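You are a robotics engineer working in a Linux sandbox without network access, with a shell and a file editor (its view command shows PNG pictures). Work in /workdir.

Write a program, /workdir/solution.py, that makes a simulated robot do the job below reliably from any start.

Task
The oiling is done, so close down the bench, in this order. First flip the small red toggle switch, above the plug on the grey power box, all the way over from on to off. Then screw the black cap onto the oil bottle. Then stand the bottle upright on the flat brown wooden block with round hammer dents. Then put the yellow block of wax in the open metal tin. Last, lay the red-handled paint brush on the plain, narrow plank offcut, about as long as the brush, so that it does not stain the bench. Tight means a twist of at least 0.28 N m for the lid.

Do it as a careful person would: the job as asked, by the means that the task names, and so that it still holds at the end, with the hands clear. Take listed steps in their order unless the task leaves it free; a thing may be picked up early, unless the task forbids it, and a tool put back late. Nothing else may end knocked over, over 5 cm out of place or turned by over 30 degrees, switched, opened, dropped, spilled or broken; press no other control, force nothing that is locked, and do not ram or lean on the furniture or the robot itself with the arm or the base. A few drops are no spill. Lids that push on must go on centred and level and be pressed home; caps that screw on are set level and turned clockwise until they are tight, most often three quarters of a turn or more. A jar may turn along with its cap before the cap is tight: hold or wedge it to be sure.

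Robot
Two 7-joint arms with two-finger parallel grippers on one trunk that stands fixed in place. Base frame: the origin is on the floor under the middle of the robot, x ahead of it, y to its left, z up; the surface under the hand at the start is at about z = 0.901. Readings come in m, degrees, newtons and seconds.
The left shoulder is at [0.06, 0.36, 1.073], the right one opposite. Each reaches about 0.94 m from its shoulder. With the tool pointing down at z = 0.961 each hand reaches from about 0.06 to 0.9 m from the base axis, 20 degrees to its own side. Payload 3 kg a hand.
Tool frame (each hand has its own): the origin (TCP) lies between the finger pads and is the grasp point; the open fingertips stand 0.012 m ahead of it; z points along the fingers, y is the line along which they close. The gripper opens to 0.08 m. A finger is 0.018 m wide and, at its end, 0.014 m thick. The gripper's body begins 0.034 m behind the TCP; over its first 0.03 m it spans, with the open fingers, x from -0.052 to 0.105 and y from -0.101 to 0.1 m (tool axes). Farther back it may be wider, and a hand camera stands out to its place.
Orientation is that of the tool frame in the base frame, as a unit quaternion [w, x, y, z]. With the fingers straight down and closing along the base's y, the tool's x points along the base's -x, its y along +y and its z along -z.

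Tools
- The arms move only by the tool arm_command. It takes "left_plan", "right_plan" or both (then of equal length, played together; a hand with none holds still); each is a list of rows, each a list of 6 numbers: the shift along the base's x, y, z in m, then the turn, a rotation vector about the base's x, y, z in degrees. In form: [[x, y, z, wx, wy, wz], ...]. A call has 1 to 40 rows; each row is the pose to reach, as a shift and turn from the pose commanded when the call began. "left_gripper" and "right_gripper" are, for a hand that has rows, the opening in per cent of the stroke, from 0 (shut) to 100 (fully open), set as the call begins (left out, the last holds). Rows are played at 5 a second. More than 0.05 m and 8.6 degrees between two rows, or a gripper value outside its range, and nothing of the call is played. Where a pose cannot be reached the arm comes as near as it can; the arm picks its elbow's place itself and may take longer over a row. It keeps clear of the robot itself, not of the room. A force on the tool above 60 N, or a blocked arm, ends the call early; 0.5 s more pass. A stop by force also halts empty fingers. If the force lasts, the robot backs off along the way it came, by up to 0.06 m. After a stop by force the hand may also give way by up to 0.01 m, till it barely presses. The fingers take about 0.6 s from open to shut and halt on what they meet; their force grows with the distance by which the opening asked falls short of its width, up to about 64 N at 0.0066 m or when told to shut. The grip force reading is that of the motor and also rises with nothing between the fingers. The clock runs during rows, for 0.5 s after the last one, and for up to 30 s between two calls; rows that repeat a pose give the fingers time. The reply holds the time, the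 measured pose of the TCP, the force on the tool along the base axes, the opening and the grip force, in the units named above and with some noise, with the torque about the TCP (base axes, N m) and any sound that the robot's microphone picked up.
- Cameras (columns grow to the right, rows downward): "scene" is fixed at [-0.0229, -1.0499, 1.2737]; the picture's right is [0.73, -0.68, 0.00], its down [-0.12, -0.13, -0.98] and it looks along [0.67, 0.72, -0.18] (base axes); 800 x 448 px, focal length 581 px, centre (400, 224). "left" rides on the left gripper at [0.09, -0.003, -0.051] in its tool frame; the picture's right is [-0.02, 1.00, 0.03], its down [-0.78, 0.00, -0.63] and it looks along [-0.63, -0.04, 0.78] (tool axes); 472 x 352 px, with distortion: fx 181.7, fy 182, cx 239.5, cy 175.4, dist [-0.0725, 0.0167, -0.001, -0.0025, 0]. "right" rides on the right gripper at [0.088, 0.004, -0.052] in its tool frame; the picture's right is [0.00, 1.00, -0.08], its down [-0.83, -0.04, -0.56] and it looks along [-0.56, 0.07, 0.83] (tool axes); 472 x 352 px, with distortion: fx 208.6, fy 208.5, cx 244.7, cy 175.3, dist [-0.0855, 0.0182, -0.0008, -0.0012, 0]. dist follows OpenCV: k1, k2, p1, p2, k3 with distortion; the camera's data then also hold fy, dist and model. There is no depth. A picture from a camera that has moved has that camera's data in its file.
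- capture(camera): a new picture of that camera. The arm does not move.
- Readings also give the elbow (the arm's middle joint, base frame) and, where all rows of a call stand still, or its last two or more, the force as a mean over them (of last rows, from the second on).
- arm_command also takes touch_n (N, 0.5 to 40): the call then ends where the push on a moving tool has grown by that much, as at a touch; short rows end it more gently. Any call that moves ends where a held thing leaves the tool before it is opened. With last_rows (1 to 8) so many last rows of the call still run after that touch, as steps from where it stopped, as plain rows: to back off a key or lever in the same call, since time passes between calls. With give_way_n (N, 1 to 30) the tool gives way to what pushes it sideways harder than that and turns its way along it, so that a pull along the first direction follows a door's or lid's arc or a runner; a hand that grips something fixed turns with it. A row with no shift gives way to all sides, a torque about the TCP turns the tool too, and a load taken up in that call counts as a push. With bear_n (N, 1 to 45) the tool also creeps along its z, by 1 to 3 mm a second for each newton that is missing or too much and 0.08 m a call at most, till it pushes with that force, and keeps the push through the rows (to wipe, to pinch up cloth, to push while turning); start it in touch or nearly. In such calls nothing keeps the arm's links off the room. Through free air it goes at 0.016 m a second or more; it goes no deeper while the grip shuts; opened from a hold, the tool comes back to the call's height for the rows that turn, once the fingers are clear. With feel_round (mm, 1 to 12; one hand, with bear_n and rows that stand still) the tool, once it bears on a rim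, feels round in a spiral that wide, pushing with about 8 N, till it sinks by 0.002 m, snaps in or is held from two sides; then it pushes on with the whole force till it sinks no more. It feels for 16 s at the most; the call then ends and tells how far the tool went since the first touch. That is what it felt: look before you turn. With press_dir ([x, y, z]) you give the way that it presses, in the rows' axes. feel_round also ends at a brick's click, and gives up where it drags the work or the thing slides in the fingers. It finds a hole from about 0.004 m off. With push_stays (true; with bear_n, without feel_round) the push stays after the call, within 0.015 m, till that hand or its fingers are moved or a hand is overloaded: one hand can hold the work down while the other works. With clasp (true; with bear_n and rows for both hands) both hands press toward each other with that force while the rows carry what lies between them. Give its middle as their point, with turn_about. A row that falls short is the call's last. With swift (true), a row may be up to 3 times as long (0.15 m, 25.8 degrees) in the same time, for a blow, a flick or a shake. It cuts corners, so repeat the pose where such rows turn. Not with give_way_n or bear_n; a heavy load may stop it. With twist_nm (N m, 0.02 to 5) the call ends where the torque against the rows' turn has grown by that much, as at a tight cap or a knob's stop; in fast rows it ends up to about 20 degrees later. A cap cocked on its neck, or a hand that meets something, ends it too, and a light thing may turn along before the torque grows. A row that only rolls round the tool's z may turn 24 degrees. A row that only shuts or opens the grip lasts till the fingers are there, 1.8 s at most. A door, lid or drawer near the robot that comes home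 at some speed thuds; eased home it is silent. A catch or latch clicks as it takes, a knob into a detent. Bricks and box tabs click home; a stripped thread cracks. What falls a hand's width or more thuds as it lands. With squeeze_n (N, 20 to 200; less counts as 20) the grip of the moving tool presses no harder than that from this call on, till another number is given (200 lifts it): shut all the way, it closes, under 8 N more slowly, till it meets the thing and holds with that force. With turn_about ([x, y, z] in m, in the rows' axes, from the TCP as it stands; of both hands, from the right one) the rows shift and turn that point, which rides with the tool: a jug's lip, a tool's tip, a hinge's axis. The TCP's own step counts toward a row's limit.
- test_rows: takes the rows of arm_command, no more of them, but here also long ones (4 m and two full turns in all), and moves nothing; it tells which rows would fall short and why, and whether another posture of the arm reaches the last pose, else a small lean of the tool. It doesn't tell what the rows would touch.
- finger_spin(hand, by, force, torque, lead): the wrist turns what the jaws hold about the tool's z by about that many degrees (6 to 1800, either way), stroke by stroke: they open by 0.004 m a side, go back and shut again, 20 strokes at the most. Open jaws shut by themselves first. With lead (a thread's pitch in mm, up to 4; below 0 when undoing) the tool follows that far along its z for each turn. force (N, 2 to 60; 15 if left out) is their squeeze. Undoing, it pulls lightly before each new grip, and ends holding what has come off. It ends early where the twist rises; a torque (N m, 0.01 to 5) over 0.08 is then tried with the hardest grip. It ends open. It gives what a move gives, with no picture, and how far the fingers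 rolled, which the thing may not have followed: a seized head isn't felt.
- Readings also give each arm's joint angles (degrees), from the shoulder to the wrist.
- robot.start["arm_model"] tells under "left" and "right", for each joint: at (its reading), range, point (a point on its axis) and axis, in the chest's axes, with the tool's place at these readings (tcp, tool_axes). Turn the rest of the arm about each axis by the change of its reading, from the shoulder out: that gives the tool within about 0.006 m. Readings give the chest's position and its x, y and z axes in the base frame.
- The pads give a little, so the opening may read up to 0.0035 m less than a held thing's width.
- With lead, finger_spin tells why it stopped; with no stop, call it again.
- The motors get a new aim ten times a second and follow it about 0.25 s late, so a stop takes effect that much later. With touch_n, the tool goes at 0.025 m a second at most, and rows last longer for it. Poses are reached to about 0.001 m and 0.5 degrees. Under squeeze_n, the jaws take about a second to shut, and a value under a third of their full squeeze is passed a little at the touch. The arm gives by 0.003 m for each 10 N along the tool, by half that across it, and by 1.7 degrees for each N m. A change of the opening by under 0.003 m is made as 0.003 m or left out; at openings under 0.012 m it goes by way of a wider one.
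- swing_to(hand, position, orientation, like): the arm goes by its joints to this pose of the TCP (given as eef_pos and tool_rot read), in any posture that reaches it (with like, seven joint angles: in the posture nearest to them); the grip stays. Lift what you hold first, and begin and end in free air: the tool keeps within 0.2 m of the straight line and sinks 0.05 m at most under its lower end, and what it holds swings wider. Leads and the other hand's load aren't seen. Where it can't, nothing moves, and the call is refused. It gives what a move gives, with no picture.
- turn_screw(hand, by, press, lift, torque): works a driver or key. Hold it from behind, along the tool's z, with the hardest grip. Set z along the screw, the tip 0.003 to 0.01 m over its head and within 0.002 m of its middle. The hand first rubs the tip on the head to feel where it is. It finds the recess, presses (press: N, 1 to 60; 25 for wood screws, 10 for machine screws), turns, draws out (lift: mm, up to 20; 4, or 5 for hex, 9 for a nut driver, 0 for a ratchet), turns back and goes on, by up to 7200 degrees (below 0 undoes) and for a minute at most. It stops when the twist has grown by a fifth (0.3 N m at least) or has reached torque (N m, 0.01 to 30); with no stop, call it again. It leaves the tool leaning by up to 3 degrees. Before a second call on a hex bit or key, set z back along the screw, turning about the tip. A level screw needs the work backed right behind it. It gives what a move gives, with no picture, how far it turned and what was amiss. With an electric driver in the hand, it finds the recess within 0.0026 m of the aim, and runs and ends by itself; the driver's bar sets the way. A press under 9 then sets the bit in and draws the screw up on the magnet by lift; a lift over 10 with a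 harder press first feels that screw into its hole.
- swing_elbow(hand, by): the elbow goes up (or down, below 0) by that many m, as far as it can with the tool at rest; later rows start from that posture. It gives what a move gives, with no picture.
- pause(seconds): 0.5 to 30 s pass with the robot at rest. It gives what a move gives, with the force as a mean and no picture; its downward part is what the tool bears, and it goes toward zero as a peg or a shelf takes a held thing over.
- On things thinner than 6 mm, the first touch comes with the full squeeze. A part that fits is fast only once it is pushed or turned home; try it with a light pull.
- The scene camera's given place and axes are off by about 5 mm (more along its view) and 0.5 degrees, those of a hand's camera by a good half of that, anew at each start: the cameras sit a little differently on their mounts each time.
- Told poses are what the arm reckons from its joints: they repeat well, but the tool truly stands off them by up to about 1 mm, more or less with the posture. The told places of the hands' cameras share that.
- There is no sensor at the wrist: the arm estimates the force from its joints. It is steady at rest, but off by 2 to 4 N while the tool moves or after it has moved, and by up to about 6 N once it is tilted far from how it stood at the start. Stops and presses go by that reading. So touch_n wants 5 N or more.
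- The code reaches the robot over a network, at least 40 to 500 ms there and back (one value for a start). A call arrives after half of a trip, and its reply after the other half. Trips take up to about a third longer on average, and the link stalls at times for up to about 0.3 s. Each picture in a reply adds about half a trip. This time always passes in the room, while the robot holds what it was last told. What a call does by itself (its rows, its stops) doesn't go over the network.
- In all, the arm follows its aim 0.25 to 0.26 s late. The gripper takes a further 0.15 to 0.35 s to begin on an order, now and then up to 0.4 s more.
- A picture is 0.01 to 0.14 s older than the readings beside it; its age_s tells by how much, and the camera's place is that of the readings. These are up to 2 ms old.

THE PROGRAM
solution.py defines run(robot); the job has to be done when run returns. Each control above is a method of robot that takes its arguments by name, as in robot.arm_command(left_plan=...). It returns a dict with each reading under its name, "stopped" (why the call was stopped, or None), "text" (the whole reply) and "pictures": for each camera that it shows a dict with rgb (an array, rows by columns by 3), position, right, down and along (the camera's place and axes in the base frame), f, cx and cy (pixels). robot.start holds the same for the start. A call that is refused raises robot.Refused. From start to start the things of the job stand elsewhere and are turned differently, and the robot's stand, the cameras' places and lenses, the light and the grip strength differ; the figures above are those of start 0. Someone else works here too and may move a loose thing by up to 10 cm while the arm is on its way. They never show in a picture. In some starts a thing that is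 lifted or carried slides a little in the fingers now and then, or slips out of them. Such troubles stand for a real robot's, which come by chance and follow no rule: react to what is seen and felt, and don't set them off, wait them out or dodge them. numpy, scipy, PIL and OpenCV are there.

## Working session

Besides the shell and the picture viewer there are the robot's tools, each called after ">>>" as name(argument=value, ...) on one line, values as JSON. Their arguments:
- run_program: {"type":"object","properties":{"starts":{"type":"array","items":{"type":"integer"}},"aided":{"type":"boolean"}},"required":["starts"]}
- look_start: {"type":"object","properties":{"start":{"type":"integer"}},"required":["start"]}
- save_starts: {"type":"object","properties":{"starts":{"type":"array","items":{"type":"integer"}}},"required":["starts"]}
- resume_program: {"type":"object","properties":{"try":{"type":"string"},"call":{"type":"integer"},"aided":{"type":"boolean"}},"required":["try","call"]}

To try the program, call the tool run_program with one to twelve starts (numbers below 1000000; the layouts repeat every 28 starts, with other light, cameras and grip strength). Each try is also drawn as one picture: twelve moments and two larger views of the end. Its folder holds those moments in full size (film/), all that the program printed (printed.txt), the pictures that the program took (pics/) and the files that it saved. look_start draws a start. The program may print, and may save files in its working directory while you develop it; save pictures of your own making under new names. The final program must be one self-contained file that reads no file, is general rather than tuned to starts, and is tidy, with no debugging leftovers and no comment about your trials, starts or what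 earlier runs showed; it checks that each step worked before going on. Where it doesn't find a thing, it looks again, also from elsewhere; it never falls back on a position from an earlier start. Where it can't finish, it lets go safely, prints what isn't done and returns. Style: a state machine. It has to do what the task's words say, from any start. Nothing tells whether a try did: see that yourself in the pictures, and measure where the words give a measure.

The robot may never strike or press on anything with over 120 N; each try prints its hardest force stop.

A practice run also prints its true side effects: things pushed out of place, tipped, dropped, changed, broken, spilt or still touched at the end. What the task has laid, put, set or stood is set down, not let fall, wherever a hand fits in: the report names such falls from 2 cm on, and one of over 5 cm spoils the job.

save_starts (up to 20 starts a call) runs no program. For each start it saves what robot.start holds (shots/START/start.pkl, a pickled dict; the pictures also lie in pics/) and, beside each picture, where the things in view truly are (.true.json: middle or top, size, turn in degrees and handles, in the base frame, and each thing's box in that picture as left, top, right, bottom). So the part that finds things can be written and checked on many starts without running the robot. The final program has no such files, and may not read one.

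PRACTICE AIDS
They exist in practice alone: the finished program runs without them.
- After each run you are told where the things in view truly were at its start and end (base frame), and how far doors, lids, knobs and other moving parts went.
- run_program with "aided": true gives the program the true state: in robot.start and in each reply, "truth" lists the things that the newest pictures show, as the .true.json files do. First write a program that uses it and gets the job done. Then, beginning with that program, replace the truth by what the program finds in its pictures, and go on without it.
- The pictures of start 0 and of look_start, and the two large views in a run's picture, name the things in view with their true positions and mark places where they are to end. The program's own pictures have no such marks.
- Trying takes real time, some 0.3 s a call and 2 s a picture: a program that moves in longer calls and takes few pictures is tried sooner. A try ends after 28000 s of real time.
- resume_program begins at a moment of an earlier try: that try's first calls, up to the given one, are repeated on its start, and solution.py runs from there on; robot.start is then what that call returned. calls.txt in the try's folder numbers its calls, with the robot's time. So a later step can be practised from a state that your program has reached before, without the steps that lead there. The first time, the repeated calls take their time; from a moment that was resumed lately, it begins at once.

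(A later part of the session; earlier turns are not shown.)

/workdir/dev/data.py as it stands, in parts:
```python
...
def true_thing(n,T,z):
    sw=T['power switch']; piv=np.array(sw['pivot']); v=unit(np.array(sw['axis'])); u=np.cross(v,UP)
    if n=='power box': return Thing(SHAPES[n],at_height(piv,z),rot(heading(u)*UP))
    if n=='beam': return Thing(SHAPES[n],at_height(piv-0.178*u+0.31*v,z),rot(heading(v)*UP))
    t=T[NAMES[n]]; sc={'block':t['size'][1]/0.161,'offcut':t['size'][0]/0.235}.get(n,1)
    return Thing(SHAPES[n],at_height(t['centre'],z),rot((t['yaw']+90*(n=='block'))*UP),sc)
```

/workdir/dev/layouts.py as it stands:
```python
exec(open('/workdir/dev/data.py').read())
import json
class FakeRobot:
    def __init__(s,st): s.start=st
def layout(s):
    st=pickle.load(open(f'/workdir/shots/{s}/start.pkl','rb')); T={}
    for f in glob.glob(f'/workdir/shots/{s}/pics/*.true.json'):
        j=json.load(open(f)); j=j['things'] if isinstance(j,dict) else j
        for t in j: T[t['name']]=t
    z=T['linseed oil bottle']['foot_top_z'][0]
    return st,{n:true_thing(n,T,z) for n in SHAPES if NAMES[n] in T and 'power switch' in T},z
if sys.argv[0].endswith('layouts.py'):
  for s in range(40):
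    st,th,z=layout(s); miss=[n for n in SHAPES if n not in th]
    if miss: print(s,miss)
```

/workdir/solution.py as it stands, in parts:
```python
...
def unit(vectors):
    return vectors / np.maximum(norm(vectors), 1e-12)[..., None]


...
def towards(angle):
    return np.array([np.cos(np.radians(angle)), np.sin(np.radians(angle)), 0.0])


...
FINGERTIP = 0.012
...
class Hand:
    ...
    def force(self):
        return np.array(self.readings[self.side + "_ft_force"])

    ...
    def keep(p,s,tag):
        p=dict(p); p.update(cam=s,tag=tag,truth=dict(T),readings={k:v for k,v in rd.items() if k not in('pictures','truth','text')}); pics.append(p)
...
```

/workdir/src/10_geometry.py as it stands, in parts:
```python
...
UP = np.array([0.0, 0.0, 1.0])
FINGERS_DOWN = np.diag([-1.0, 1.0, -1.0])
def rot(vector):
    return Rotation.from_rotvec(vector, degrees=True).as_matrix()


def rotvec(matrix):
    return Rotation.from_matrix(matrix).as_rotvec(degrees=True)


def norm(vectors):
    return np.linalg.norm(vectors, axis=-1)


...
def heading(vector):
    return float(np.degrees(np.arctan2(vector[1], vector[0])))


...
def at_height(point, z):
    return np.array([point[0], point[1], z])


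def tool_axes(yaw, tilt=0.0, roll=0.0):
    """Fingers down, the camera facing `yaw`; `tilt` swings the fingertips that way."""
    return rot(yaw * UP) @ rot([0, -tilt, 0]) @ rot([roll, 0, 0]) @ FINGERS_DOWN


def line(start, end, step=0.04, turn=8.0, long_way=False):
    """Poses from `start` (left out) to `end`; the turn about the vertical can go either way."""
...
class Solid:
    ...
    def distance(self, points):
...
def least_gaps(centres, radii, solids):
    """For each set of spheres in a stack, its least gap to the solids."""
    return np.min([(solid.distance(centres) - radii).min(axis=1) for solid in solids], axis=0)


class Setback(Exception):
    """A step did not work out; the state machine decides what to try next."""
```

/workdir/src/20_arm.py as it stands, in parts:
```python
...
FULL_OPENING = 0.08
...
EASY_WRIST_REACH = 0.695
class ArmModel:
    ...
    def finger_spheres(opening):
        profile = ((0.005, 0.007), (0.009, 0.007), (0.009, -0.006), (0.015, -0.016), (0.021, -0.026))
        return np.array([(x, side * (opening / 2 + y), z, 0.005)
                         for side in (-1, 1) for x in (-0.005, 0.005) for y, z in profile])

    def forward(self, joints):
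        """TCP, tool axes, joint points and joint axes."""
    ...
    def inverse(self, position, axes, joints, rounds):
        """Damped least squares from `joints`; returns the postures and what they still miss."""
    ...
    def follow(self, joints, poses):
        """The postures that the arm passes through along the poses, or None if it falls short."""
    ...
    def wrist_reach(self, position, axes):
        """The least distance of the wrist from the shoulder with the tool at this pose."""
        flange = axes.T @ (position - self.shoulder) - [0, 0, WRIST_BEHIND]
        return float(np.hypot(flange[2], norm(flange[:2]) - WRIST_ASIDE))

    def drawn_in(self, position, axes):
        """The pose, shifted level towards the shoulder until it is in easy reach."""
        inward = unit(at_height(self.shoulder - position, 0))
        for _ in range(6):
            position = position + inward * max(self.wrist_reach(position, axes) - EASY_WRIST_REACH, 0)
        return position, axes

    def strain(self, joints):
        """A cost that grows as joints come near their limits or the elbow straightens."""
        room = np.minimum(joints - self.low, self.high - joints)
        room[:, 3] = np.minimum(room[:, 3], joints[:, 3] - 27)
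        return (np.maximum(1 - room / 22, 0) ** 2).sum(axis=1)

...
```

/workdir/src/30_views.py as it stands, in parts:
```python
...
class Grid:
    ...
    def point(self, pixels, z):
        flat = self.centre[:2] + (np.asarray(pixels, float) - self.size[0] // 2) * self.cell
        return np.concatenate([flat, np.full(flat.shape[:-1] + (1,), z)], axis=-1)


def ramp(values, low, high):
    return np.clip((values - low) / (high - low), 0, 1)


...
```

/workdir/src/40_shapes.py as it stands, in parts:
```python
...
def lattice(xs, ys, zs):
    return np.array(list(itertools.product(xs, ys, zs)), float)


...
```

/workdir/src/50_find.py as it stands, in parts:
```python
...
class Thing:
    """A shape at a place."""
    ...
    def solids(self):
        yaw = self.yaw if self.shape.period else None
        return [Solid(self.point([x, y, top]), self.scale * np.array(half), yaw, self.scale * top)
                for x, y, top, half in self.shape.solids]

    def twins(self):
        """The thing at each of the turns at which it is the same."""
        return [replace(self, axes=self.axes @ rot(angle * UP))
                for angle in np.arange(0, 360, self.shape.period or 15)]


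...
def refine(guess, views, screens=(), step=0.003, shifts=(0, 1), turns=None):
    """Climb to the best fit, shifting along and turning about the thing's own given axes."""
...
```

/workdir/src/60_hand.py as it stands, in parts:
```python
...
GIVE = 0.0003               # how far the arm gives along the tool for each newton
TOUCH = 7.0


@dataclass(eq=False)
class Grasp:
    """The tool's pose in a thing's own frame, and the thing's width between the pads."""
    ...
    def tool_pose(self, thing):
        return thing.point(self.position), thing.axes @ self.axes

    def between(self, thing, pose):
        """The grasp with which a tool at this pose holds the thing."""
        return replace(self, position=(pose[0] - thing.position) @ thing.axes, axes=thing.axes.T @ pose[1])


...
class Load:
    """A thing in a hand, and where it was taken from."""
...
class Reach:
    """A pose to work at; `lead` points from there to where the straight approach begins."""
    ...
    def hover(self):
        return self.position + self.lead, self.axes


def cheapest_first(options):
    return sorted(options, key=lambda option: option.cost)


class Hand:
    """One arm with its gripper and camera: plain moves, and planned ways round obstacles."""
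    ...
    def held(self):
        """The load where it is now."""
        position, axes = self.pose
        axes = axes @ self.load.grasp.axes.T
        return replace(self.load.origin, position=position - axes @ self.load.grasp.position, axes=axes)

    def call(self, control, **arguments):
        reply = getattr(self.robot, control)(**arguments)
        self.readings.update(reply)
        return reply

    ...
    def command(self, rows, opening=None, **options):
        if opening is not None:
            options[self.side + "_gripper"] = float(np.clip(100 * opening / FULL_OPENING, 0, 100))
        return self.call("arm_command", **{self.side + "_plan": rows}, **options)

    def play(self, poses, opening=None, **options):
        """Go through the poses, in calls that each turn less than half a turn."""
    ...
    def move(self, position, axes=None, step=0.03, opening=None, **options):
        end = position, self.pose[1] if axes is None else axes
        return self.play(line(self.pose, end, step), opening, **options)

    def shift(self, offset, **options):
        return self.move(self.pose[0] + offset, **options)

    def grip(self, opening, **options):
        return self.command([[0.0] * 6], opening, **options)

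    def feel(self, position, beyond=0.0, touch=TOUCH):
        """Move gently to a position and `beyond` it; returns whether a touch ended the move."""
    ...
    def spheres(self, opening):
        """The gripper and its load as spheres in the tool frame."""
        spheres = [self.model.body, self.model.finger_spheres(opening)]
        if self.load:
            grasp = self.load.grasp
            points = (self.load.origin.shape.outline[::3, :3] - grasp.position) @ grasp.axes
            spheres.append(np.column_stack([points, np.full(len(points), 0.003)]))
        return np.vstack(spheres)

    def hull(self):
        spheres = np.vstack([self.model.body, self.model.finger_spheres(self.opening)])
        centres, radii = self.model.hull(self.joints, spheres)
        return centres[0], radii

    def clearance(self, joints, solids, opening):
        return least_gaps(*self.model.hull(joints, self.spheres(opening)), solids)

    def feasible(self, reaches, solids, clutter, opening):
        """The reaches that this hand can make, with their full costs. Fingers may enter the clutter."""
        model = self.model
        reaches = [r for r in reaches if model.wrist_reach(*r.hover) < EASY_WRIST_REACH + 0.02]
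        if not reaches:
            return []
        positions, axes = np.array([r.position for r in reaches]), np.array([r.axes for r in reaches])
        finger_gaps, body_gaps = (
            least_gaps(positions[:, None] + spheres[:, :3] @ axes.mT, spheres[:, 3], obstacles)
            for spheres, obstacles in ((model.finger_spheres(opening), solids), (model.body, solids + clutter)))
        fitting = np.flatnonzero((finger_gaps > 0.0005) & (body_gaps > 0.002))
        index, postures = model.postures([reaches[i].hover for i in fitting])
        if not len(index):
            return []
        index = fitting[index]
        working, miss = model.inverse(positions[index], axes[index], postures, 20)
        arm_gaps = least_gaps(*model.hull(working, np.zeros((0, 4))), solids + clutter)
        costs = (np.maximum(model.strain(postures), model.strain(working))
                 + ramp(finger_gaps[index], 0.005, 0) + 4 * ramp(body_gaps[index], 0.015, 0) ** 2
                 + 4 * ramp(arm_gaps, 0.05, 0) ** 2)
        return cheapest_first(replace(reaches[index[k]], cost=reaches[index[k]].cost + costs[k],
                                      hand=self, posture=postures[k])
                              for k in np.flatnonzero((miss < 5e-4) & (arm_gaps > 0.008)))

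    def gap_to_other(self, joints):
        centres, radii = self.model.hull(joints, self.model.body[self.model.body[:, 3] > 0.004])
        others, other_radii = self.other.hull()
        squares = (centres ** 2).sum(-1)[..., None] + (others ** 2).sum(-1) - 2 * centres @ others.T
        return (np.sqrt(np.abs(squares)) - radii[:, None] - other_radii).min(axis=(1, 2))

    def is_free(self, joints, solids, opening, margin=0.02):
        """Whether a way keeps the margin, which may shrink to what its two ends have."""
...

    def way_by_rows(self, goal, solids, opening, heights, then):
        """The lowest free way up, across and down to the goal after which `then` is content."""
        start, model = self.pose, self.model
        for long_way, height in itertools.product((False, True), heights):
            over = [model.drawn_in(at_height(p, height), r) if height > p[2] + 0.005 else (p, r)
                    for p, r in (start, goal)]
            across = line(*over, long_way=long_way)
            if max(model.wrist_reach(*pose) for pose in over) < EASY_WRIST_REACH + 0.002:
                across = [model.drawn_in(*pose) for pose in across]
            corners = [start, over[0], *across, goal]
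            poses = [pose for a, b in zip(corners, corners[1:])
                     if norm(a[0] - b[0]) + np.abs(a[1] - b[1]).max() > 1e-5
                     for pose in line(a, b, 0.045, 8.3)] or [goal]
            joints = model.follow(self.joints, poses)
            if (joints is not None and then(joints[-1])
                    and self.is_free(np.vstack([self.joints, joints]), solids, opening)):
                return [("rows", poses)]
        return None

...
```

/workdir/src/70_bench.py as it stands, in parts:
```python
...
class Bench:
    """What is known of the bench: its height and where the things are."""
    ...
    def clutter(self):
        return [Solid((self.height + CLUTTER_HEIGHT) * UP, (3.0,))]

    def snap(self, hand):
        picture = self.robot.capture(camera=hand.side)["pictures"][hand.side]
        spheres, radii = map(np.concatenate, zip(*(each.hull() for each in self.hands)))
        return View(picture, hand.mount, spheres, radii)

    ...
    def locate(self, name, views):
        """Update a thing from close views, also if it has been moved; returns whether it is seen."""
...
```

```bash
cd /workdir && python - <<'EOF'
p='src/60_hand.py'; s=open(p).read()
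a=s.index('    def feasible('); b=s.index('    def gap_to_other')
s=s[:a]+'''    def feasible(self, reaches, solids, clutter, opening):
        """The best reaches that this hand can make, fully costed. Fingers may enter the clutter."""
        model = self.model
        stretch = np.array([model.wrist_reach(*reach.hover) for reach in reaches]) - EASY_WRIST_REACH
        positions, axes = np.array([r.position for r in reaches]), np.array([r.axes for r in reaches])
        near = [solid for solid in solids if solid.distance(positions).min() < 0.25]
        finger_gaps, body_gaps = (
            least_gaps(positions[:, None] + spheres[:, :3] @ axes.mT, spheres[:, 3], obstacles)
            for spheres, obstacles in ((model.finger_spheres(opening), near), (model.body, near + clutter)))
        costs = (np.array([reach.cost for reach in reaches]) + ramp(stretch, -0.02, 0.02)
                 + 0.5 * ramp(finger_gaps, 0.005, 0) + 4 * ramp(body_gaps, 0.015, 0) ** 2
                 + 0.03 * np.sqrt(norm(rotvec(axes @ self.pose[1].T))))
        fitting = np.flatnonzero((stretch < 0.02) & (finger_gaps > 0.0005) & (body_gaps > 0.002))
        fitting = fitting[np.argsort(costs[fitting])[:30]]
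        index, postures = model.postures([reaches[i].hover for i in fitting])
        if not len(index):
            return []
        index = fitting[index]
        working, miss = model.inverse(positions[index], axes[index], postures, 20)
        arm_gaps = self.arm_clearance(working, solids + clutter)
        costs = (costs[index] + np.maximum(model.strain(postures), model.strain(working))
                 + 4 * ramp(arm_gaps, 0.05, 0) ** 2)
        best = {index[k]: replace(reaches[index[k]], cost=costs[k], hand=self, posture=postures[k])
                for k in np.argsort(-costs) if miss[k] < 5e-4 and arm_gaps[k] > ARM_MARGIN}
        return cheapest_first(best.values())

'''+s[b:]
s=s.replace('''    def feasible(''','''    def arm_clearance(self, joints, solids):
        return least_gaps(*self.model.hull(joints, np.zeros((0, 4))), solids)

    def feasible(''')
s=s.replace("TOUCH = 7.0\n","TOUCH = 7.0\nARM_MARGIN = 0.008\n")
s=s.replace('''            points = (self.load.origin.shape.outline[::3, :3] - grasp.position) @ grasp.axes
''','''            points = self.load.origin.shape.outline[::5, :3]
            points = (np.vstack([points, points * [1, 1, 0]]) - grasp.position) @ grasp.axes
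''')
a=s.index('    def way_by_rows'); 
s=s[:a]+'''    def way_by_rows(self, reach, solids, opening, heights):
        """The lowest free way up, across and down from whose end the reach can be made."""
        start, goal, model = self.pose, reach.hover, self.model
        approach = line(goal, (reach.position, reach.axes))
        for long_way, height in itertools.product((False, True), heights):
            over = [model.drawn_in(at_height(p, height), r) if height > p[2] + 0.005 else (p, r)
                    for p, r in (start, goal)]
            across = line(*over, long_way=long_way)
            if max(model.wrist_reach(*pose) for pose in over) < EASY_WRIST_REACH + 0.002:
                across = [model.drawn_in(*pose) for pose in across]
            corners = [start, over[0], *across, goal]
            poses = [pose for a, b in zip(corners, corners[1:])
                     if norm(a[0] - b[0]) + np.abs(a[1] - b[1]).max() > 1e-5
                     for pose in line(a, b, 0.045, 8.3)] or [goal]
            joints = model.follow(self.joints, poses + approach)
            if (joints is not None and self.arm_clearance(joints[-1], solids)[0] > ARM_MARGIN
                    and self.is_free(np.vstack([self.joints, joints[:len(poses)]]), solids, opening)):
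                return [("rows", poses)]
        return None

    def way_by_swing(self, reach, solids, opening, heights):
        """Up, by the joints into the posture that the reach needs, and down."""
        start, goal, model = self.pose, reach.hover, self.model
        for height in heights:
            over = [model.drawn_in(at_height(p, max(height, p[2])), r) for p, r in (start, goal)]
            rise = model.follow(self.joints, line(start, over[0]))
            fall = model.follow(reach.posture, line(goal, over[1]))
            if rise is None or fall is None:
                continue
            swing = np.linspace(rise[-1], fall[-1], 30)
            joints = np.vstack([self.joints, rise, swing, fall[::-1], reach.posture])
            if self.clearance(swing, solids, opening).min() > 0.05 and self.is_free(joints, solids, opening):
                return [("rows", line(start, over[0])), ("swing", (*over[1], fall[-1])),
                        ("rows", line(over[1], goal))]
        return None

    def go(self, way, opening=None):
        for kind, leg in way:
            if kind == "rows":
                reply = self.play(leg, opening)
            else:
                turned = Rotation.from_matrix(leg[1]).as_quat(scalar_first=True)
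                reply = self.call("swing_to", hand=self.side, position=leg[0].tolist(),
                                  orientation=turned.tolist(), like=leg[2].tolist())
            self.check(reply)

    def check(self, reply):
        """Make sure that a move ran to its end and that the load is still there."""
        if self.load and self.opening < self.load.grasp.width / 3:
            name, self.load = self.load.name, None
            raise Setback(f"the {name} slipped out of the fingers")
        if reply["stopped"]:
            raise Setback(f"the {self.side} arm was stopped: {reply['stopped']}")

    def rise(self, height):
        """Go straight up, then inwards as far as the arm's reach demands."""
        position, axes = self.pose
        self.check(self.move(*self.model.drawn_in(position + height * UP, axes)))

    def room_to_turn(self, clockwise):
        """How far the wrist can still turn the downward tool, as seen from above."""
        rising = (self.model.forward(self.joints)[3][0, 6, 2] < 0) == clockwise
        return self.model.high[6] - self.joints[6] if rising else self.joints[6] - self.model.low[6]

    def turn(self, angle, step=20.0, opening=None, **options):
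        """Turn about the vertical, clockwise as seen from above."""
        angles = np.linspace(0, -angle, int(np.ceil(max(abs(angle) / step, 1))) + 1)[1:]
        return self.command([[0, 0, 0, 0, 0, float(a)] for a in angles], opening, **options)


'''
open(p,'w').write(s)
p='src/10_geometry.py'; s=open(p).read()
s=s.replace('''    return np.min([(solid.distance(centres) - radii).min(axis=1) for solid in solids], axis=0)
''','''    gaps = [(solid.distance(centres) - radii).min(axis=1) for solid in solids]
    return np.min([np.ones(len(centres)), *gaps], axis=0)
''')
open(p,'w').write(s)
EOF
cat > src/80_handling.py <<'EOF'
# ------------------------------------------------------------------- grasps and resting places

CAP_SEAT = 0.1585           # height of the cap's lower rim when it sits loose on the neck


def cap_grasps(cap):
    return [Grasp(0.015 * UP, tool_axes(0), 2 * CAP_RADIUS)]


def bottle_grasps(bottle):
    return [Grasp((CAPPED_HEIGHT - 0.004) * UP, tool_axes(0, tilt), 2 * CAP_RADIUS, tilt / 40)
            for tilt in (0, 20, 40, 60)]


def wax_grasps(wax):
    """By its upper edge, so that it hangs deep into the tin."""
    (_, _, top, half), = wax.shape.solids
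    turns = [(tool_axes(0, tilt), abs(tilt) / 60) for tilt in (0, -12, 12, -25, 25, -40, -55)]
    return [Grasp((top - 0.004) * UP - 0.008 * axes[:, 2], axes, 2 * half[1], cost) for axes, cost in turns]


def brush_grasps(brush):
    """By the handle, as near the head as there is room for."""
    return [Grasp(np.array([x, 0, 0.0145 + 0.0003 * abs(roll) + 0.0001 * abs(tilt)]),
                  tool_axes(yaw, tilt, roll), width, cost + abs(tilt) / 40 + abs(roll) / 10)
            for (x, width, cost), yaw, (tilt, roll) in itertools.product(
                ((-0.035, 0.022, 0), (-0.075, 0.03, 1)), (0, 180),
                ((0, 0), (0, 10), (0, -10), (-25, 0), (15, 0)))]


def on_the_neck(cap, bottle):
    return [(twin, 0) for twin in replace(cap, position=bottle.point(CAP_SEAT * UP), axes=np.eye(3)).twins()]


def on_the_block(bottle, block):
    spot = block.point(BLOCK_SIZE * UP)
    return [(twin, 0) for twin in replace(bottle, position=spot, axes=np.eye(3)).twins()]


def in_the_tin(wax, tin):
    """Centred in the tin, best level and low."""
    (_, _, top, half), = wax.shape.solids
    corners = lattice((-1, 1), (-1, 1), (-1, 1)) * [*half, top / 2]
    places = []
    for pitch, roll in itertools.product((0, 50, -50), (0, 8, -8, 16, -16, 25, -25)):
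        lean = rot([roll, 0, 0]) @ rot([0, pitch, 0])
        leaning = corners @ lean.T
        cost = 4 * ramp(TIN_BORE - norm(leaning[:, :2]).max(), 0.0025, 0) + abs(pitch) / 12
        for yaw, gap in itertools.product(range(0, 360, 10), (0.003, 0.011, 0.019, 0.025, 0.032, 0.04)):
            middle = tin.point((TIN_FLOOR + gap - leaning[:, 2].min()) * UP)
            axes = rot(yaw * UP) @ lean
            places.append((replace(wax, position=middle - axes[:, 2] * top / 2, axes=axes), cost + 150 * gap))
    return places


def on_the_offcut(brush, offcut):
    return [(replace(brush, position=twin.point(OFFCUT_SIZE * UP), axes=twin.axes), 0)
            for twin in offcut.twins()]


@dataclass
class Errand:
    """A thing to be taken to another, and how it may be held and set down."""
    thing: str
    goal: str
    grasps: callable
    places: callable
    squeeze: float
    hover: float            # height over the resting place from which it is let down
    slack: float = 0.012    # how much the fingers open to let go


CAP = Errand("cap", "bottle", cap_grasps, on_the_neck, 40, 0.04)
BOTTLE = Errand("bottle", "block", bottle_grasps, on_the_block, 200, 0.03)
WAX = Errand("wax", "tin", wax_grasps, in_the_tin, 30, 0.06, slack=0.003)
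BRUSH = Errand("brush", "offcut", brush_grasps, on_the_offcut, 50, 0.06)


# ---------------------------------------------------------------------------------- handling

PICK_HOVER, PICK_SLACK = 0.07, 0.022


class Handling:
    """Going places, looking at things, picking them up and setting them down."""

    def __init__(self, bench):
        self.bench, self.hands = bench, bench.hands

    @property
    def carrier(self):
        return next((hand for hand in self.hands if hand.load), None)

    def travel(self, reaches, opening=None, make_room=True):
        """Go to where the approach begins, for the best of the reaches that has a free way."""
        heights = self.bench.height + np.array([0, 0.11, 0.17, 0.235, 0.30, 0.37])
        for planner, reach in itertools.product((Hand.way_by_rows, Hand.way_by_swing), reaches[:6]):
            hand = reach.hand
            if make_room and not hand.other.load:
                self.park(hand.other)
            way = planner(hand, reach, self.bench.solids() + self.bench.clutter,
                          hand.opening if opening is None else opening, heights)
            if way:
                hand.go(way, opening)
                return reach
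        raise Setback("there is no free way to the work")

    def park(self, hand):
        spot = np.array([0.33, -0.5 * hand.model.mirror, 1.3])
        if norm(hand.pose[0] - spot) > 0.02:
            reaches = hand.feasible([Reach(spot, FINGERS_DOWN, np.zeros(3))], [], [], FULL_OPENING)
            self.travel(reaches, FULL_OPENING, make_room=False)

    def inspect(self, hand, name):
        """Find a thing under the hand, from higher up if it is not seen at once."""
        for height in (0.07, 0.07, None):
            view = self.bench.snap(hand)
            if hand.load:
                self.follow_slide(hand, view)
            if self.bench.locate(name, [view]):
                return
            if height:
                hand.rise(height)
        raise Setback(f"the {name} is not where it was")

    @staticmethod
    def follow_slide(hand, view):
        """Update the grasp from how the load sits between the fingers."""
        if hand.load.origin.shape.period:
            seen = refine(hand.held, [view], shifts=(0, 2), turns=(1,))
            if seen.score > seen.shape.least:
                hand.load.grasp = hand.load.grasp.between(seen, hand.pose)

    def home_in(self, name, plan, opening=None):
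        """Travel and look in turn until the look no longer changes the planned reach by much."""
        reach = self.travel(plan(), opening)
        for _ in range(4):
            self.inspect(reach.hand, name)
            position, axes = reach.hand.pose
            reach = self.travel(plan(), opening)
            if norm(reach.hover[0] - position) < 0.008 and norm(rotvec(reach.axes @ axes.T)) < 12:
                return reach
        raise Setback(f"the hand does not come to rest at the {name}")

    def picks(self, hand, name, grasp):
        reaches = [Reach(*grasp.tool_pose(twin), PICK_HOVER * UP) for twin in self.bench.things[name].twins()]
        return hand.feasible(reaches, self.bench.solids(name), self.bench.clutter, grasp.width + PICK_SLACK)

    def drops(self, hand, errand, grasp):
        places = errand.places(self.bench.things[errand.thing], self.bench.things[errand.goal])
        reaches = [Reach(*grasp.tool_pose(place), errand.hover * UP, cost) for place, cost in places]
        return hand.feasible(reaches, self.bench.solids(errand.thing), self.bench.clutter,
                             grasp.width + errand.slack)

    def choose_grasp(self, errand):
        """The hand and the grasp that suit both ends of an errand best."""
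        best, least = None, np.inf
        grasps = cheapest_first(errand.grasps(self.bench.things[errand.thing]))
        for grasp, hand in itertools.product(grasps, self.hands):
            picks = self.picks(hand, errand.thing, grasp) if grasp.cost < least else []
            if picks and grasp.cost + picks[0].cost < least:
                for drop in self.drops(hand, errand, grasp)[:1]:
                    if grasp.cost + picks[0].cost + drop.cost < least:
                        best, least = (hand, grasp), grasp.cost + picks[0].cost + drop.cost
        if best is None:
            raise Setback(f"no hand can take the {errand.thing} to the {errand.goal}")
        return best

    def pick_up(self, errand):
        name = errand.thing
        hand, grasp = self.choose_grasp(errand)
        reach = self.home_in(name, lambda: self.picks(hand, name, grasp), grasp.width + PICK_SLACK)
        if hand.feel(reach.position) and hand.pose[0][2] > reach.position[2] + 0.004:
            raise Setback(f"the fingers met something over the {name}")
        hand.grip(0, squeeze_n=errand.squeeze)
        if abs(hand.opening - grasp.width) > 0.009:
            raise Setback(f"the fingers did not close on the {name}")
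        thing = self.bench.things[name]
        hand.load = Load(name, thing, grasp.between(thing, hand.pose))
        hand.check(hand.move(*reach.hover, step=0.02))

    def let_down(self, errand):
        """Carry the load over its goal and lower it; returns by how much it stopped short."""
        hand = self.carrier
        reach = self.home_in(errand.goal, lambda: self.drops(hand, errand, hand.load.grasp))
        hand.feel(reach.position, beyond=0 if errand is WAX else 0.012)
        return hand.pose[0][2] - reach.position[2]

    def let_go(self, hand, slack, height):
        self.bench.things[hand.load.name] = replace(hand.held, axes=rot(hand.held.yaw * UP))
        hand.load = None
        hand.grip(hand.opening + slack + 0.002)
        hand.shift(height * UP, step=0.015)

    def put_back(self, hand):
        """Set the load down where it was taken from."""
        load = hand.load
        reaches = [Reach(*load.grasp.tool_pose(twin), 0.05 * UP) for twin in load.origin.twins()]
        reach = self.travel(hand.feasible(reaches, self.bench.solids(), self.bench.clutter, hand.opening))
        hand.feel(reach.position, beyond=0.02)
        self.let_go(hand, 0.012, 0.05)


EOF
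cat > dev/t_plan.py <<'EOF'
exec(open('/workdir/dev/layouts.py').read())
from multiprocessing import Pool
def world(s):
    st,th,z=layout(s); b=th['power box']; th['charger']=Thing(SHAPES['charger'],b.point([-0.208,0.080,0]),b.axes@rot(CY*UP))
    rb=FakeRobot(st); rd=dict(st); H=[Hand(rb,rd,x) for x in('left','right')]; H[0].other,H[1].other=H[1],H[0]
    B=Bench(rb,H); B.height=z; B.things=th; th.pop('cap',None)
    return B,Handling(B)
V,T,z,m,mid=load(1); CY=true_thing('charger',T,z).yaw-true_thing('power box',T,z).yaw; del V
def desc(axes):
    return '%4d/%3d'%(heading(-axes[:,0]),np.degrees(np.arccos(min(1,-axes[2,2]))))
def f(s):
    B,W=world(s); out='%2d'%s
    out+=' bottle d '+' '.join('%.2f'%norm((B.things['bottle'].position-h.model.shoulder)[:2]) for h in B.hands)
    B.things['bottle'].shape=CAPPED_BOTTLE
    for e in(BOTTLE,WAX,BRUSH):
        t=time.time()
        try:
            h,g=W.choose_grasp(e); p=W.picks(h,e.thing,g)[0]; d=W.drops(h,e,g)[0]; ax=d.axes@g.axes.T; pos=d.position-ax@g.position
            out+=' | %s g%.1f p%.1f d%.1f %s'%(h.side[0],g.cost,p.cost,d.cost,desc(d.axes))
            if e is WAX: out+=' pit%3d rol%3d z%2d'%(np.degrees(np.arcsin(ax[2,0])),np.degrees(np.arcsin(ax[2,1])),1e3*(pos[2]-B.height-.004))
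        except Setback as x: out+=' | FAIL'
        out+=' %.0fs'%(time.time()-t)
        B.things[e.thing]=e.places(B.things[e.thing],B.things[e.goal])[0][0]
    return out
if sys.argv[0].endswith('t_plan.py'):
    for o in Pool(2).map(f,list(map(int,sys.argv[1:])) or range(28)): print(o)
EOF
time python dev/t_plan.py
```

```text
 0 bottle d 0.85 0.46 | r g0.0 p0.1 d0.0    0/  0 0s | r g0.2 p0.2 d4.7   40/ 12 pit  0 rol  0 z25 4s | r g1.0 p1.0 d0.7   93/ 10 0s
 1 bottle d 0.79 0.47 | r g0.0 p0.1 d0.0    0/  0 0s | r g0.4 p0.2 d4.7  180/ 24 pit  0 rol  0 z25 2s | r g1.0 p1.0 d0.6   52/  9 0s
 2 bottle d 0.48 0.82 | l g0.0 p0.0 d0.0    0/  0 0s | l g0.4 p0.2 d5.0 -109/ 24 pit  0 rol  0 z25 4s | l g1.6 p1.2 d0.5  -71/ 24 0s
 3 bottle d 0.71 0.65 | r g0.0 p0.1 d0.0    0/  0 0s | r g0.4 p0.2 d4.7  180/ 24 pit  0 rol  0 z25 3s | r g1.0 p0.4 d0.4   33/  0 0s
 4 bottle d 0.35 0.75 | l g0.0 p0.1 d0.0    0/  0 0s | l g0.2 p0.6 d4.8   70/ 12 pit  0 rol  0 z25 2s | l g1.0 p0.9 d0.9   16/ 10 0s
 5 bottle d 0.81 0.75 | r g0.5 p0.1 d0.1    0/ 20 0s | r g0.2 p0.3 d7.7 -170/ 38 pit-49 rol  0 z43 2s | r g1.0 p1.0 d0.7  116/  9 0s
 6 bottle d 0.78 0.62 | r g0.0 p0.1 d0.0    0/  0 0s | r g0.4 p0.6 d5.7 -160/ 24 pit  0 rol  0 z25 3s | r g1.0 p1.0 d0.7   91/  9 0s
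 7 bottle d 0.70 0.61 | l g0.0 p0.1 d0.2    0/  0 0s | r g0.4 p0.4 d4.7 -170/ 24 pit  0 rol  0 z25 2s | r g1.0 p1.0 d0.6  -31/ 10 0s
 8 bottle d 0.79 0.49 | r g0.0 p0.1 d0.0    0/  0 0s | FAIL 0s | r g0.0 p0.4 d0.4   43/  0 0s
 9 bottle d 0.85 0.58 | r g0.0 p0.1 d0.0    0/  0 0s | r g0.2 p0.2 d4.4  -10/ 12 pit  0 rol  0 z25 2s | r g1.0 p1.0 d0.6    9/  9 0s
10 bottle d 0.83 0.62 | r g0.5 p0.1 d0.1    0/ 20 0s | r g0.4 p0.2 d6.0 -160/ 24 pit  0 rol  0 z25 2s | r g1.0 p0.6 d0.4   24/  0 0s
11 bottle d 0.86 0.56 | r g0.0 p0.1 d0.0    0/  0 0s | r g0.2 p0.6 d4.3   20/ 12 pit  0 rol  0 z25 4s | r g1.0 p0.2 d0.5   51/  0 0s
12 bottle d 0.89 0.58 | r g0.0 p0.0 d0.0    0/  0 0s | r g0.2 p0.2 d5.0    9/ 12 pit  0 rol  0 z25 2s | r g1.0 p0.2 d0.5   48/  0 0s
13 bottle d 0.78 0.51 | r g0.0 p0.1 d0.0    0/  0 0s | r g0.0 p1.3 d3.5    0/  0 pit  0 rol  0 z19 2s | r g1.0 p1.1 d0.6   37/  9 0s
14 bottle d 0.77 0.60 | l g0.5 p0.1 d0.1    0/ 20 0s | FAIL 0s | r g1.0 p1.0 d0.5  -26/  9 0s
15 bottle d 0.67 0.64 | l g0.5 p0.1 d0.1    0/ 20 0s | r g0.0 p1.1 d8.2 -160/ 50 pit-50 rol  0 z43 4s | r g1.0 p1.0 d0.5  -12/  9 0s
16 bottle d 0.77 0.59 | r g0.5 p0.1 d0.1    0/ 20 0s | r g0.4 p0.3 d5.3  180/ 24 pit  0 rol  0 z25 2s | r g1.0 p1.0 d0.6   52/  9 0s
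17 bottle d 0.86 0.57 | r g0.0 p0.1 d0.0    0/  0 0s | r g0.0 p0.2 d3.9    9/  0 pit  0 rol  0 z19 4s | r g1.0 p1.0 d0.7   97/ 10 0s
18 bottle d 0.65 0.56 | r g0.0 p0.1 d0.0    0/  0 0s | r g0.0 p1.0 d3.7   29/  0 pit  0 rol  0 z19 2s | r g1.0 p1.0 d0.7   52/  9 0s
19 bottle d 0.76 0.51 | r g0.0 p0.1 d0.0    0/  0 0s | r g0.0 p0.2 d3.6    9/  0 pit  0 rol  0 z19 3s | r g1.0 p1.0 d0.9 -128/  9 0s
20 bottle d 0.84 0.59 | r g0.0 p0.1 d0.1    0/  0 0s | r g0.0 p0.2 d4.4   19/  0 pit  0 rol  0 z19 4s | r g1.0 p1.1 d0.5   20/ 10 0s
21 bottle d 0.44 0.80 | l g0.0 p0.1 d0.0    0/  0 0s | l g0.4 p0.4 d4.6  -69/ 24 pit  0 rol  0 z25 3s | r g1.4 p1.2 d0.4   36/ 15 0s
22 bottle d 0.80 0.51 | r g0.0 p0.1 d0.0    0/  0 0s | r g0.0 p0.6 d7.8 -140/ 50 pit-50 rol  0 z43 1s | r g1.4 p0.7 d0.5   83/ 15 0s
23 bottle d 0.89 0.62 | r g0.0 p0.0 d0.1    0/  0 0s | FAIL 0s | r g1.0 p1.0 d0.6  -50/  9 0s
24 bottle d 0.67 0.60 | r g0.0 p0.0 d0.0    0/  0 0s | r g0.2 p0.1 d4.2    0/ 12 pit  0 rol  0 z25 3s | r g1.0 p1.1 d0.6  -31/  9 0s
25 bottle d 0.66 0.58 | l g0.0 p0.1 d0.0    0/  0 0s | r g0.4 p0.4 d4.5  -10/ 24 pit  0 rol  0 z25 3s | r g1.0 p1.1 d0.7   52/  9 0s
26 bottle d 0.92 0.62 | r g0.0 p0.1 d0.6    0/  0 0s | r g0.2 p0.7 d4.2    0/ 12 pit  0 rol  0 z25 3s | r g1.0 p0.2 d0.5   61/  0 0s
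27 bottle d 0.77 0.57 | r g0.0 p0.1 d0.1    0/  0 0s | r g0.4 p0.2 d4.7 -170/ 24 pit  0 rol  0 z25 3s | r g1.0 p1.0 d0.6   40/ 10 0s
real	0m48.059s
user	1m20.602s
sys	0m0.443s
```

```bash
cd /workdir && cat > src/90_job.py <<'EOF'
# ----------------------------------------------------------------------------------- the job

TIGHT = 0.28                # N m, as the task asks
FINAL_TWIST = 0.42          # N m, what the cap is given to be sure of that


class State(Enum):
    SURVEY = auto()
    SWITCH_OFF = auto()
    SEAT_CAP = auto()
    TIGHTEN_CAP = auto()
    STAND_BOTTLE = auto()
    STOW_WAX = auto()
    LAY_BRUSH = auto()
    RECOVER = auto()
    WITHDRAW = auto()
    END = auto()


STEPS = {State.SWITCH_OFF: "flip the switch to off",
         State.SEAT_CAP: "put the cap on the bottle",
         State.TIGHTEN_CAP: "screw the cap tight",
         State.STAND_BOTTLE: "stand the bottle on the block",
         State.STOW_WAX: "put the wax in the tin",
         State.LAY_BRUSH: "lay the brush on the offcut"}
ATTEMPTS = 4


class Job:
    """The state machine: each state has a method of its name, which returns the next state."""

    def __init__(self, robot):
        readings = dict(robot.start)
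        left, right = self.hands = [Hand(robot, readings, side) for side in ("left", "right")]
        left.other, right.other = right, left
        self.bench = Bench(robot, self.hands)
        self.handling = Handling(self.bench)
        self.todo = list(STEPS)
        self.setbacks = Counter()

    def run(self):
        state = State.SURVEY
        while state is not State.END:
            try:
                state = getattr(self, state.name.lower())()
            except (Setback, self.bench.robot.Refused) as trouble:
                print(f"{state.name}: {trouble}")
                self.setbacks[len(self.todo)] += 1
                state = self.after_setback(state)
        print("Not done: " + "; ".join(STEPS[step] for step in self.todo) if self.todo else "All done.")

    def after_setback(self, state):
        if state is State.WITHDRAW:
            return State.END
        return State.RECOVER if self.setbacks[len(self.todo)] < ATTEMPTS else State.WITHDRAW

    def next_step(self):
        return self.todo[0] if self.todo else State.WITHDRAW

    def step_done(self):
        self.todo.pop(0)
        return self.next_step()

    def survey(self):
        names = {"power box", "beam", "charger"} - set(self.bench.things)
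        for step, errand in ((State.SEAT_CAP, CAP), (State.STAND_BOTTLE, BOTTLE),
                             (State.STOW_WAX, WAX), (State.LAY_BRUSH, BRUSH)):
            if step in self.todo:
                names |= {errand.thing, errand.goal}
        shapes = SHAPES if State.SEAT_CAP in self.todo else {**SHAPES, "bottle": CAPPED_BOTTLE}
        self.bench.survey({name: shape for name, shape in shapes.items() if name in names})
        return self.next_step()

    def switch_off(self):
        reach = self.handling.home_in("power box", self.switch_reaches, opening=0)
        hand = reach.hand
        hand.check(hand.move(reach.position + 0.03 * UP, step=0.02, touch_n=12))
        hand.move(reach.position - 0.002 * UP, step=0.004, touch_n=40)
        hand.check(hand.move(at_height(reach.hover[0], hand.pose[0][2] + 0.002), step=0.015))
        hand.check(hand.move(*reach.hover))
        box, views = self.bench.things["power box"], [self.bench.snap(hand)]
        if refine(replace(box, shape=SWITCHED_OFF), views).score <= refine(box, views).score:
            raise Setback("the switch is still on")
        return self.step_done()

    def switch_reaches(self):
        """The shut fingers with their lower edge just under the pivot, halfway out on the lever."""
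        box, reaches = self.bench.things["power box"], []
        for aside, tilt in itertools.product((0, -15, 15, -30, 30), (45, 55, 65, 75)):
            axes = tool_axes(box.yaw + aside, tilt)
            edge = box.point([-0.017 - 0.0001 * abs(aside), 0, LEVER_HEIGHT - 0.002])
            reaches.append(Reach(edge - axes @ [0.009, 0, FINGERTIP], axes, box.axes @ [-0.05, 0, 0.03],
                                 abs(aside) / 20 + abs(tilt - 58) / 20))
        return cheapest_first(reach for hand in self.hands for reach in
                              hand.feasible(reaches, self.bench.solids(), self.bench.clutter, 0))

    def seat_cap(self):
        self.handling.pick_up(CAP)
        hand = self.handling.carrier
        seat = hand.pose[0][2]
        short = self.handling.let_down(CAP)
        seat = hand.pose[0][2] - short
        if short > 0.004:
            hand.command([[0.0] * 6] * 2, bear_n=10, feel_round=5)
        if abs(hand.pose[0][2] - seat) > 0.004:
            raise Setback("the cap does not go on the neck")
        turned = 0
        while turned < 290:
            turned += self.stroke(hand, 100, press=20)
        bottle = replace(self.bench.things["bottle"], shape=CAPPED_BOTTLE,
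                         position=at_height(hand.pose[0], self.bench.height))
        hand.load = Load("bottle", bottle, hand.load.grasp.between(bottle, hand.pose))
        self.bench.things["bottle"] = bottle
        del self.bench.things["cap"]
        return self.step_done()

    def stroke(self, hand, angle, press):
        """Turn the cap on while pressing it down, then take a new grip; returns the angle turned."""
        turned, before = min(angle, hand.room_to_turn(True)), hand.force[2]
        hand.turn(turned, 10, bear_n=press)
        hand.shift(GIVE * max(hand.force[2] - before, 0) * UP)
        self.regrip(hand, angle)
        return turned

    @staticmethod
    def regrip(hand, angle):
        hand.grip(2 * CAP_RADIUS + 0.012)
        hand.turn(-min(angle, hand.room_to_turn(False)))
        hand.grip(0, squeeze_n=BOTTLE.squeeze)

    def tighten_cap(self):
        if not self.handling.carrier:
            self.handling.pick_up(BOTTLE)
        hand = self.handling.carrier
        hand.check(hand.shift(0.055 * UP, step=0.015))
        reach = self.hold_bottle(hand)
        for _ in range(8):
            before = self.twist(hand)
            hand.turn(min(60, hand.room_to_turn(True)), 2, twist_nm=FINAL_TWIST)
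            if abs(self.twist(hand) - before) > TIGHT + 0.05:
                break
            self.regrip(hand, 60)
        else:
            raise Setback("the cap does not get tight")
        hand.other.grip(FULL_OPENING)
        hand.other.check(hand.other.move(*reach.hover))
        return self.step_done()

    @staticmethod
    def twist(hand):
        return np.mean([hand.call("pause", seconds=0.5)[hand.side + "_moment"][2] for _ in range(3)])

    def hold_bottle(self, hand):
        """Close the other hand round the hanging bottle, bringing the bottle nearer if need be."""
        holder, bench = hand.other, self.bench
        for _ in range(5):
            body, reaches = hand.held.point(0.085 * UP), []
            for aside, tilt in itertools.product(range(-45, 46, 15), (70, 80)):
                yaw = heading(body - holder.model.shoulder) + aside
                reaches.append(Reach(body - 0.004 * towards(yaw), tool_axes(yaw, tilt),
                                     0.01 * UP - 0.06 * towards(yaw), (80 - tilt) / 10))
            reaches = holder.feasible(reaches, bench.solids(), bench.clutter, FULL_OPENING)
            if reaches and reaches[0].cost < 2.5:
                break
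            nearer = hand.pose[0] + 0.015 * UP + 0.06 * unit(at_height([0.42, 0, 0] - hand.pose[0], 0))
            self.handling.travel([Reach(nearer, hand.pose[1], np.zeros(3), 0, hand, hand.joints)])
        reach = self.handling.travel(reaches, FULL_OPENING)
        holder.check(holder.move(reach.position, step=0.015))
        holder.grip(0, squeeze_n=BOTTLE.squeeze)
        if abs(holder.opening - 2 * BOTTLE_RADIUS) > 0.008:
            raise Setback("the second hand did not get hold of the bottle")
        return reach

    def stand_bottle(self):
        return self.deliver(BOTTLE)

    def stow_wax(self):
        return self.deliver(WAX)

    def lay_brush(self):
        return self.deliver(BRUSH)

    def deliver(self, errand):
        handling = self.handling
        hand = handling.carrier
        if hand and not handling.drops(hand, errand, hand.load.grasp):
            handling.put_back(hand)
        if not handling.carrier:
            handling.pick_up(errand)
        hand = handling.carrier
        if abs(handling.let_down(errand)) > 0.008:
            raise Setback(f"the {errand.thing} does not come to rest on the {errand.goal}")
        handling.let_go(hand, errand.slack, errand.hover)
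        hand.rise(0.05)
        self.bench.snap(hand)
        return self.step_done()

    def recover(self):
        self.clear_hands()
        return State.SURVEY

    def withdraw(self):
        self.clear_hands()
        return State.END

    def clear_hands(self):
        if self.handling.carrier:
            self.handling.put_back(self.handling.carrier)
        for hand in self.hands:
            self.handling.park(hand)


def run(robot):
    Job(robot).run()
EOF
cat > dev/trace.py <<'EOF'


# ======== dev tracing (not part of the final file)
import pickle as _pickle, sys as _sys, time as _time, traceback as _tb, builtins as _b
_plain_run = run
class _Proxy:
    def __init__(s, robot):
        s._r = robot; s.start = robot.start; s.Refused = robot.Refused; s.n = 0; s.rd = dict(robot.start); s.T = {}; s.pics = []
    def __getattr__(s, name):
        f = getattr(s._r, name)
        def call(**a):
            fr = _sys._getframe(1); st = []
            while fr:
                if fr.f_code.co_name not in ('call','command','play','run','<module>','<listcomp>','w','_w') and fr.f_globals is globals(): st.append(fr.f_code.co_name)
                fr = fr.f_back
            r = f(**a); s.n += 1
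            for t in r.get('truth', []):
                o = s.T.get(t['name'])
                if t['name'] not in ('wood chip','oak peg'): s.T[t['name']] = t
            if name == 'capture':
                p = dict(r['pictures'][a['camera']]); p.update(cam=a['camera'], tag='survey' if 'survey' in st else '<'.join(st), truth=dict(s.T), n=s.n, readings={k: v for k, v in s.rd.items() if k not in ('pictures','truth','text')}); s.pics.append(p)
                if 'sweep' not in st: _log('%d snap#%d %s %s' % (s.n, len(s.pics)-1, a['camera'][0], '<'.join(st[1:])))
                return r
            s.rd.update(r)
            if 'sweep' in st and not r['stopped']: return r
            for h in ('left','right'):
                if h+'_plan' in a or a.get('hand') == h or name == 'pause':
                    o = {k: round(v, 2) if isinstance(v, float) else v for k, v in a.items() if not k.endswith('_plan') and k not in ('position','orientation','like','hand','seconds')}
                    g = s.rd; F = lambda v, d: ','.join('%.*f' % (d, x) for x in v)
                    _log('%d t%.0f %s %s n%d p%s o%.1f F%s Mz%.2f q%s %s %s %s' % (s.n, g['t'], h[0], '<'.join(st[:3]), len(a.get(h+'_plan', [])), F(np.array(g[h+'_eef_pos'])*1e3, 1), 1e3*g[h+'_opening'], F(g[h+'_ft_force'], 0), g[h+'_moment'][2], F(g[h+'_joint angles'], 0) if 'go' in st else '', str(o)[1:-1].replace("'", '').replace(h+'_', ''), 'STOP '+r['stopped'] if r['stopped'] else '', 'HEARD %s' % r['heard'] if r.get('heard') else ''))
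            return r
        return call
def _log(*a): _b.print(*a, file=_logf); _logf.flush()
def print(*a): _b.print(*a); _log('##', *a)
_TN = {'cap':'lid','bottle':'linseed oil bottle','tin':'open tin','brush':'paint brush','wax':'beeswax block','block':'striking block','offcut':'wood offcut'}
def _d(t): return '%s yaw%.0f s%.2f' % (np.round(t.position*1e3, 1), t.yaw, t.score)
def _after(cls, name, g):
    f = getattr(cls, name); static = isinstance(cls.__dict__[name], staticmethod)
    def _w(*a, **k):
        r = f(*a, **k); g(r, *a); return r
    setattr(cls, name, staticmethod(_w) if static else _w)
def run(robot):
    global _logf, _P
    _logf = open('log.txt', 'w'); _P = P = _Proxy(robot); keep = []
    tru = lambda n: (lambda t: ' true %s yaw%s' % (np.round(np.array(t['centre'])*1e3, 1), t.get('yaw')) if t else '')(P.T.get(_TN.get(n)))
    def state(b): keep.append(dict(pic=len(P.pics)-1, height=b.height, mounts={h.side: h.mount.copy() for h in b.hands}, things={n: (t.position, t.axes, t.scale) for n, t in b.things.items()}, held={h.load.name: (h.held.position, h.held.axes) for h in b.hands if h.load}))
    _after(Bench, 'locate', lambda r, b, n, *a: (state(b), _log('   locate', n, r, _d(b.things[n]), tru(n))))
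    _after(Bench, 'survey', lambda r, b, *a: (state(b), _log('   survey z %.4f' % b.height, '; '.join(n+' '+_d(t) for n, t in b.things.items()))))
    _after(Handling, 'follow_slide', lambda r, *a: _log('   grasp', np.round(a[-2].load.grasp.position*1e3, 1), np.round(rotvec(a[-2].load.grasp.axes @ FINGERS_DOWN), 1), 'held', _d(a[-2].held), tru(a[-2].load.name)))
    try: _plain_run(P)
    except Exception: print(_tb.format_exc())
    _log('cpu %.0f' % _time.process_time())
    for p in P.pics: p['rgb'] = cv2.imencode('.png', np.asarray(p['rgb']))[1]
    _pickle.dump(P.pics, open('pics.pkl', 'wb')); _pickle.dump(keep, open('states.pkl', 'wb'))
EOF
cat > dev/b.sh <<'EOF'
#!/bin/bash
# usage: dev/b.sh [extra dev file]  -> traced solution.py ; dev/b.sh final -> clean
cd /workdir
if [ "$1" = final ]; then cat src/*.py > solution.py; else cat src/*.py dev/trace.py $1 > solution.py; fi
python -c "import ast;ast.parse(open('/workdir/solution.py').read())"
EOF
chmod +x dev/b.sh; echo "ATTEMPTS=1" > tmp/x.py; dev/b.sh tmp/x.py; df -h /workdir | tail -1; du -sh runs
```

```text
/dev/vda        252G  2.0G   80G   3% /
443M	runs
```

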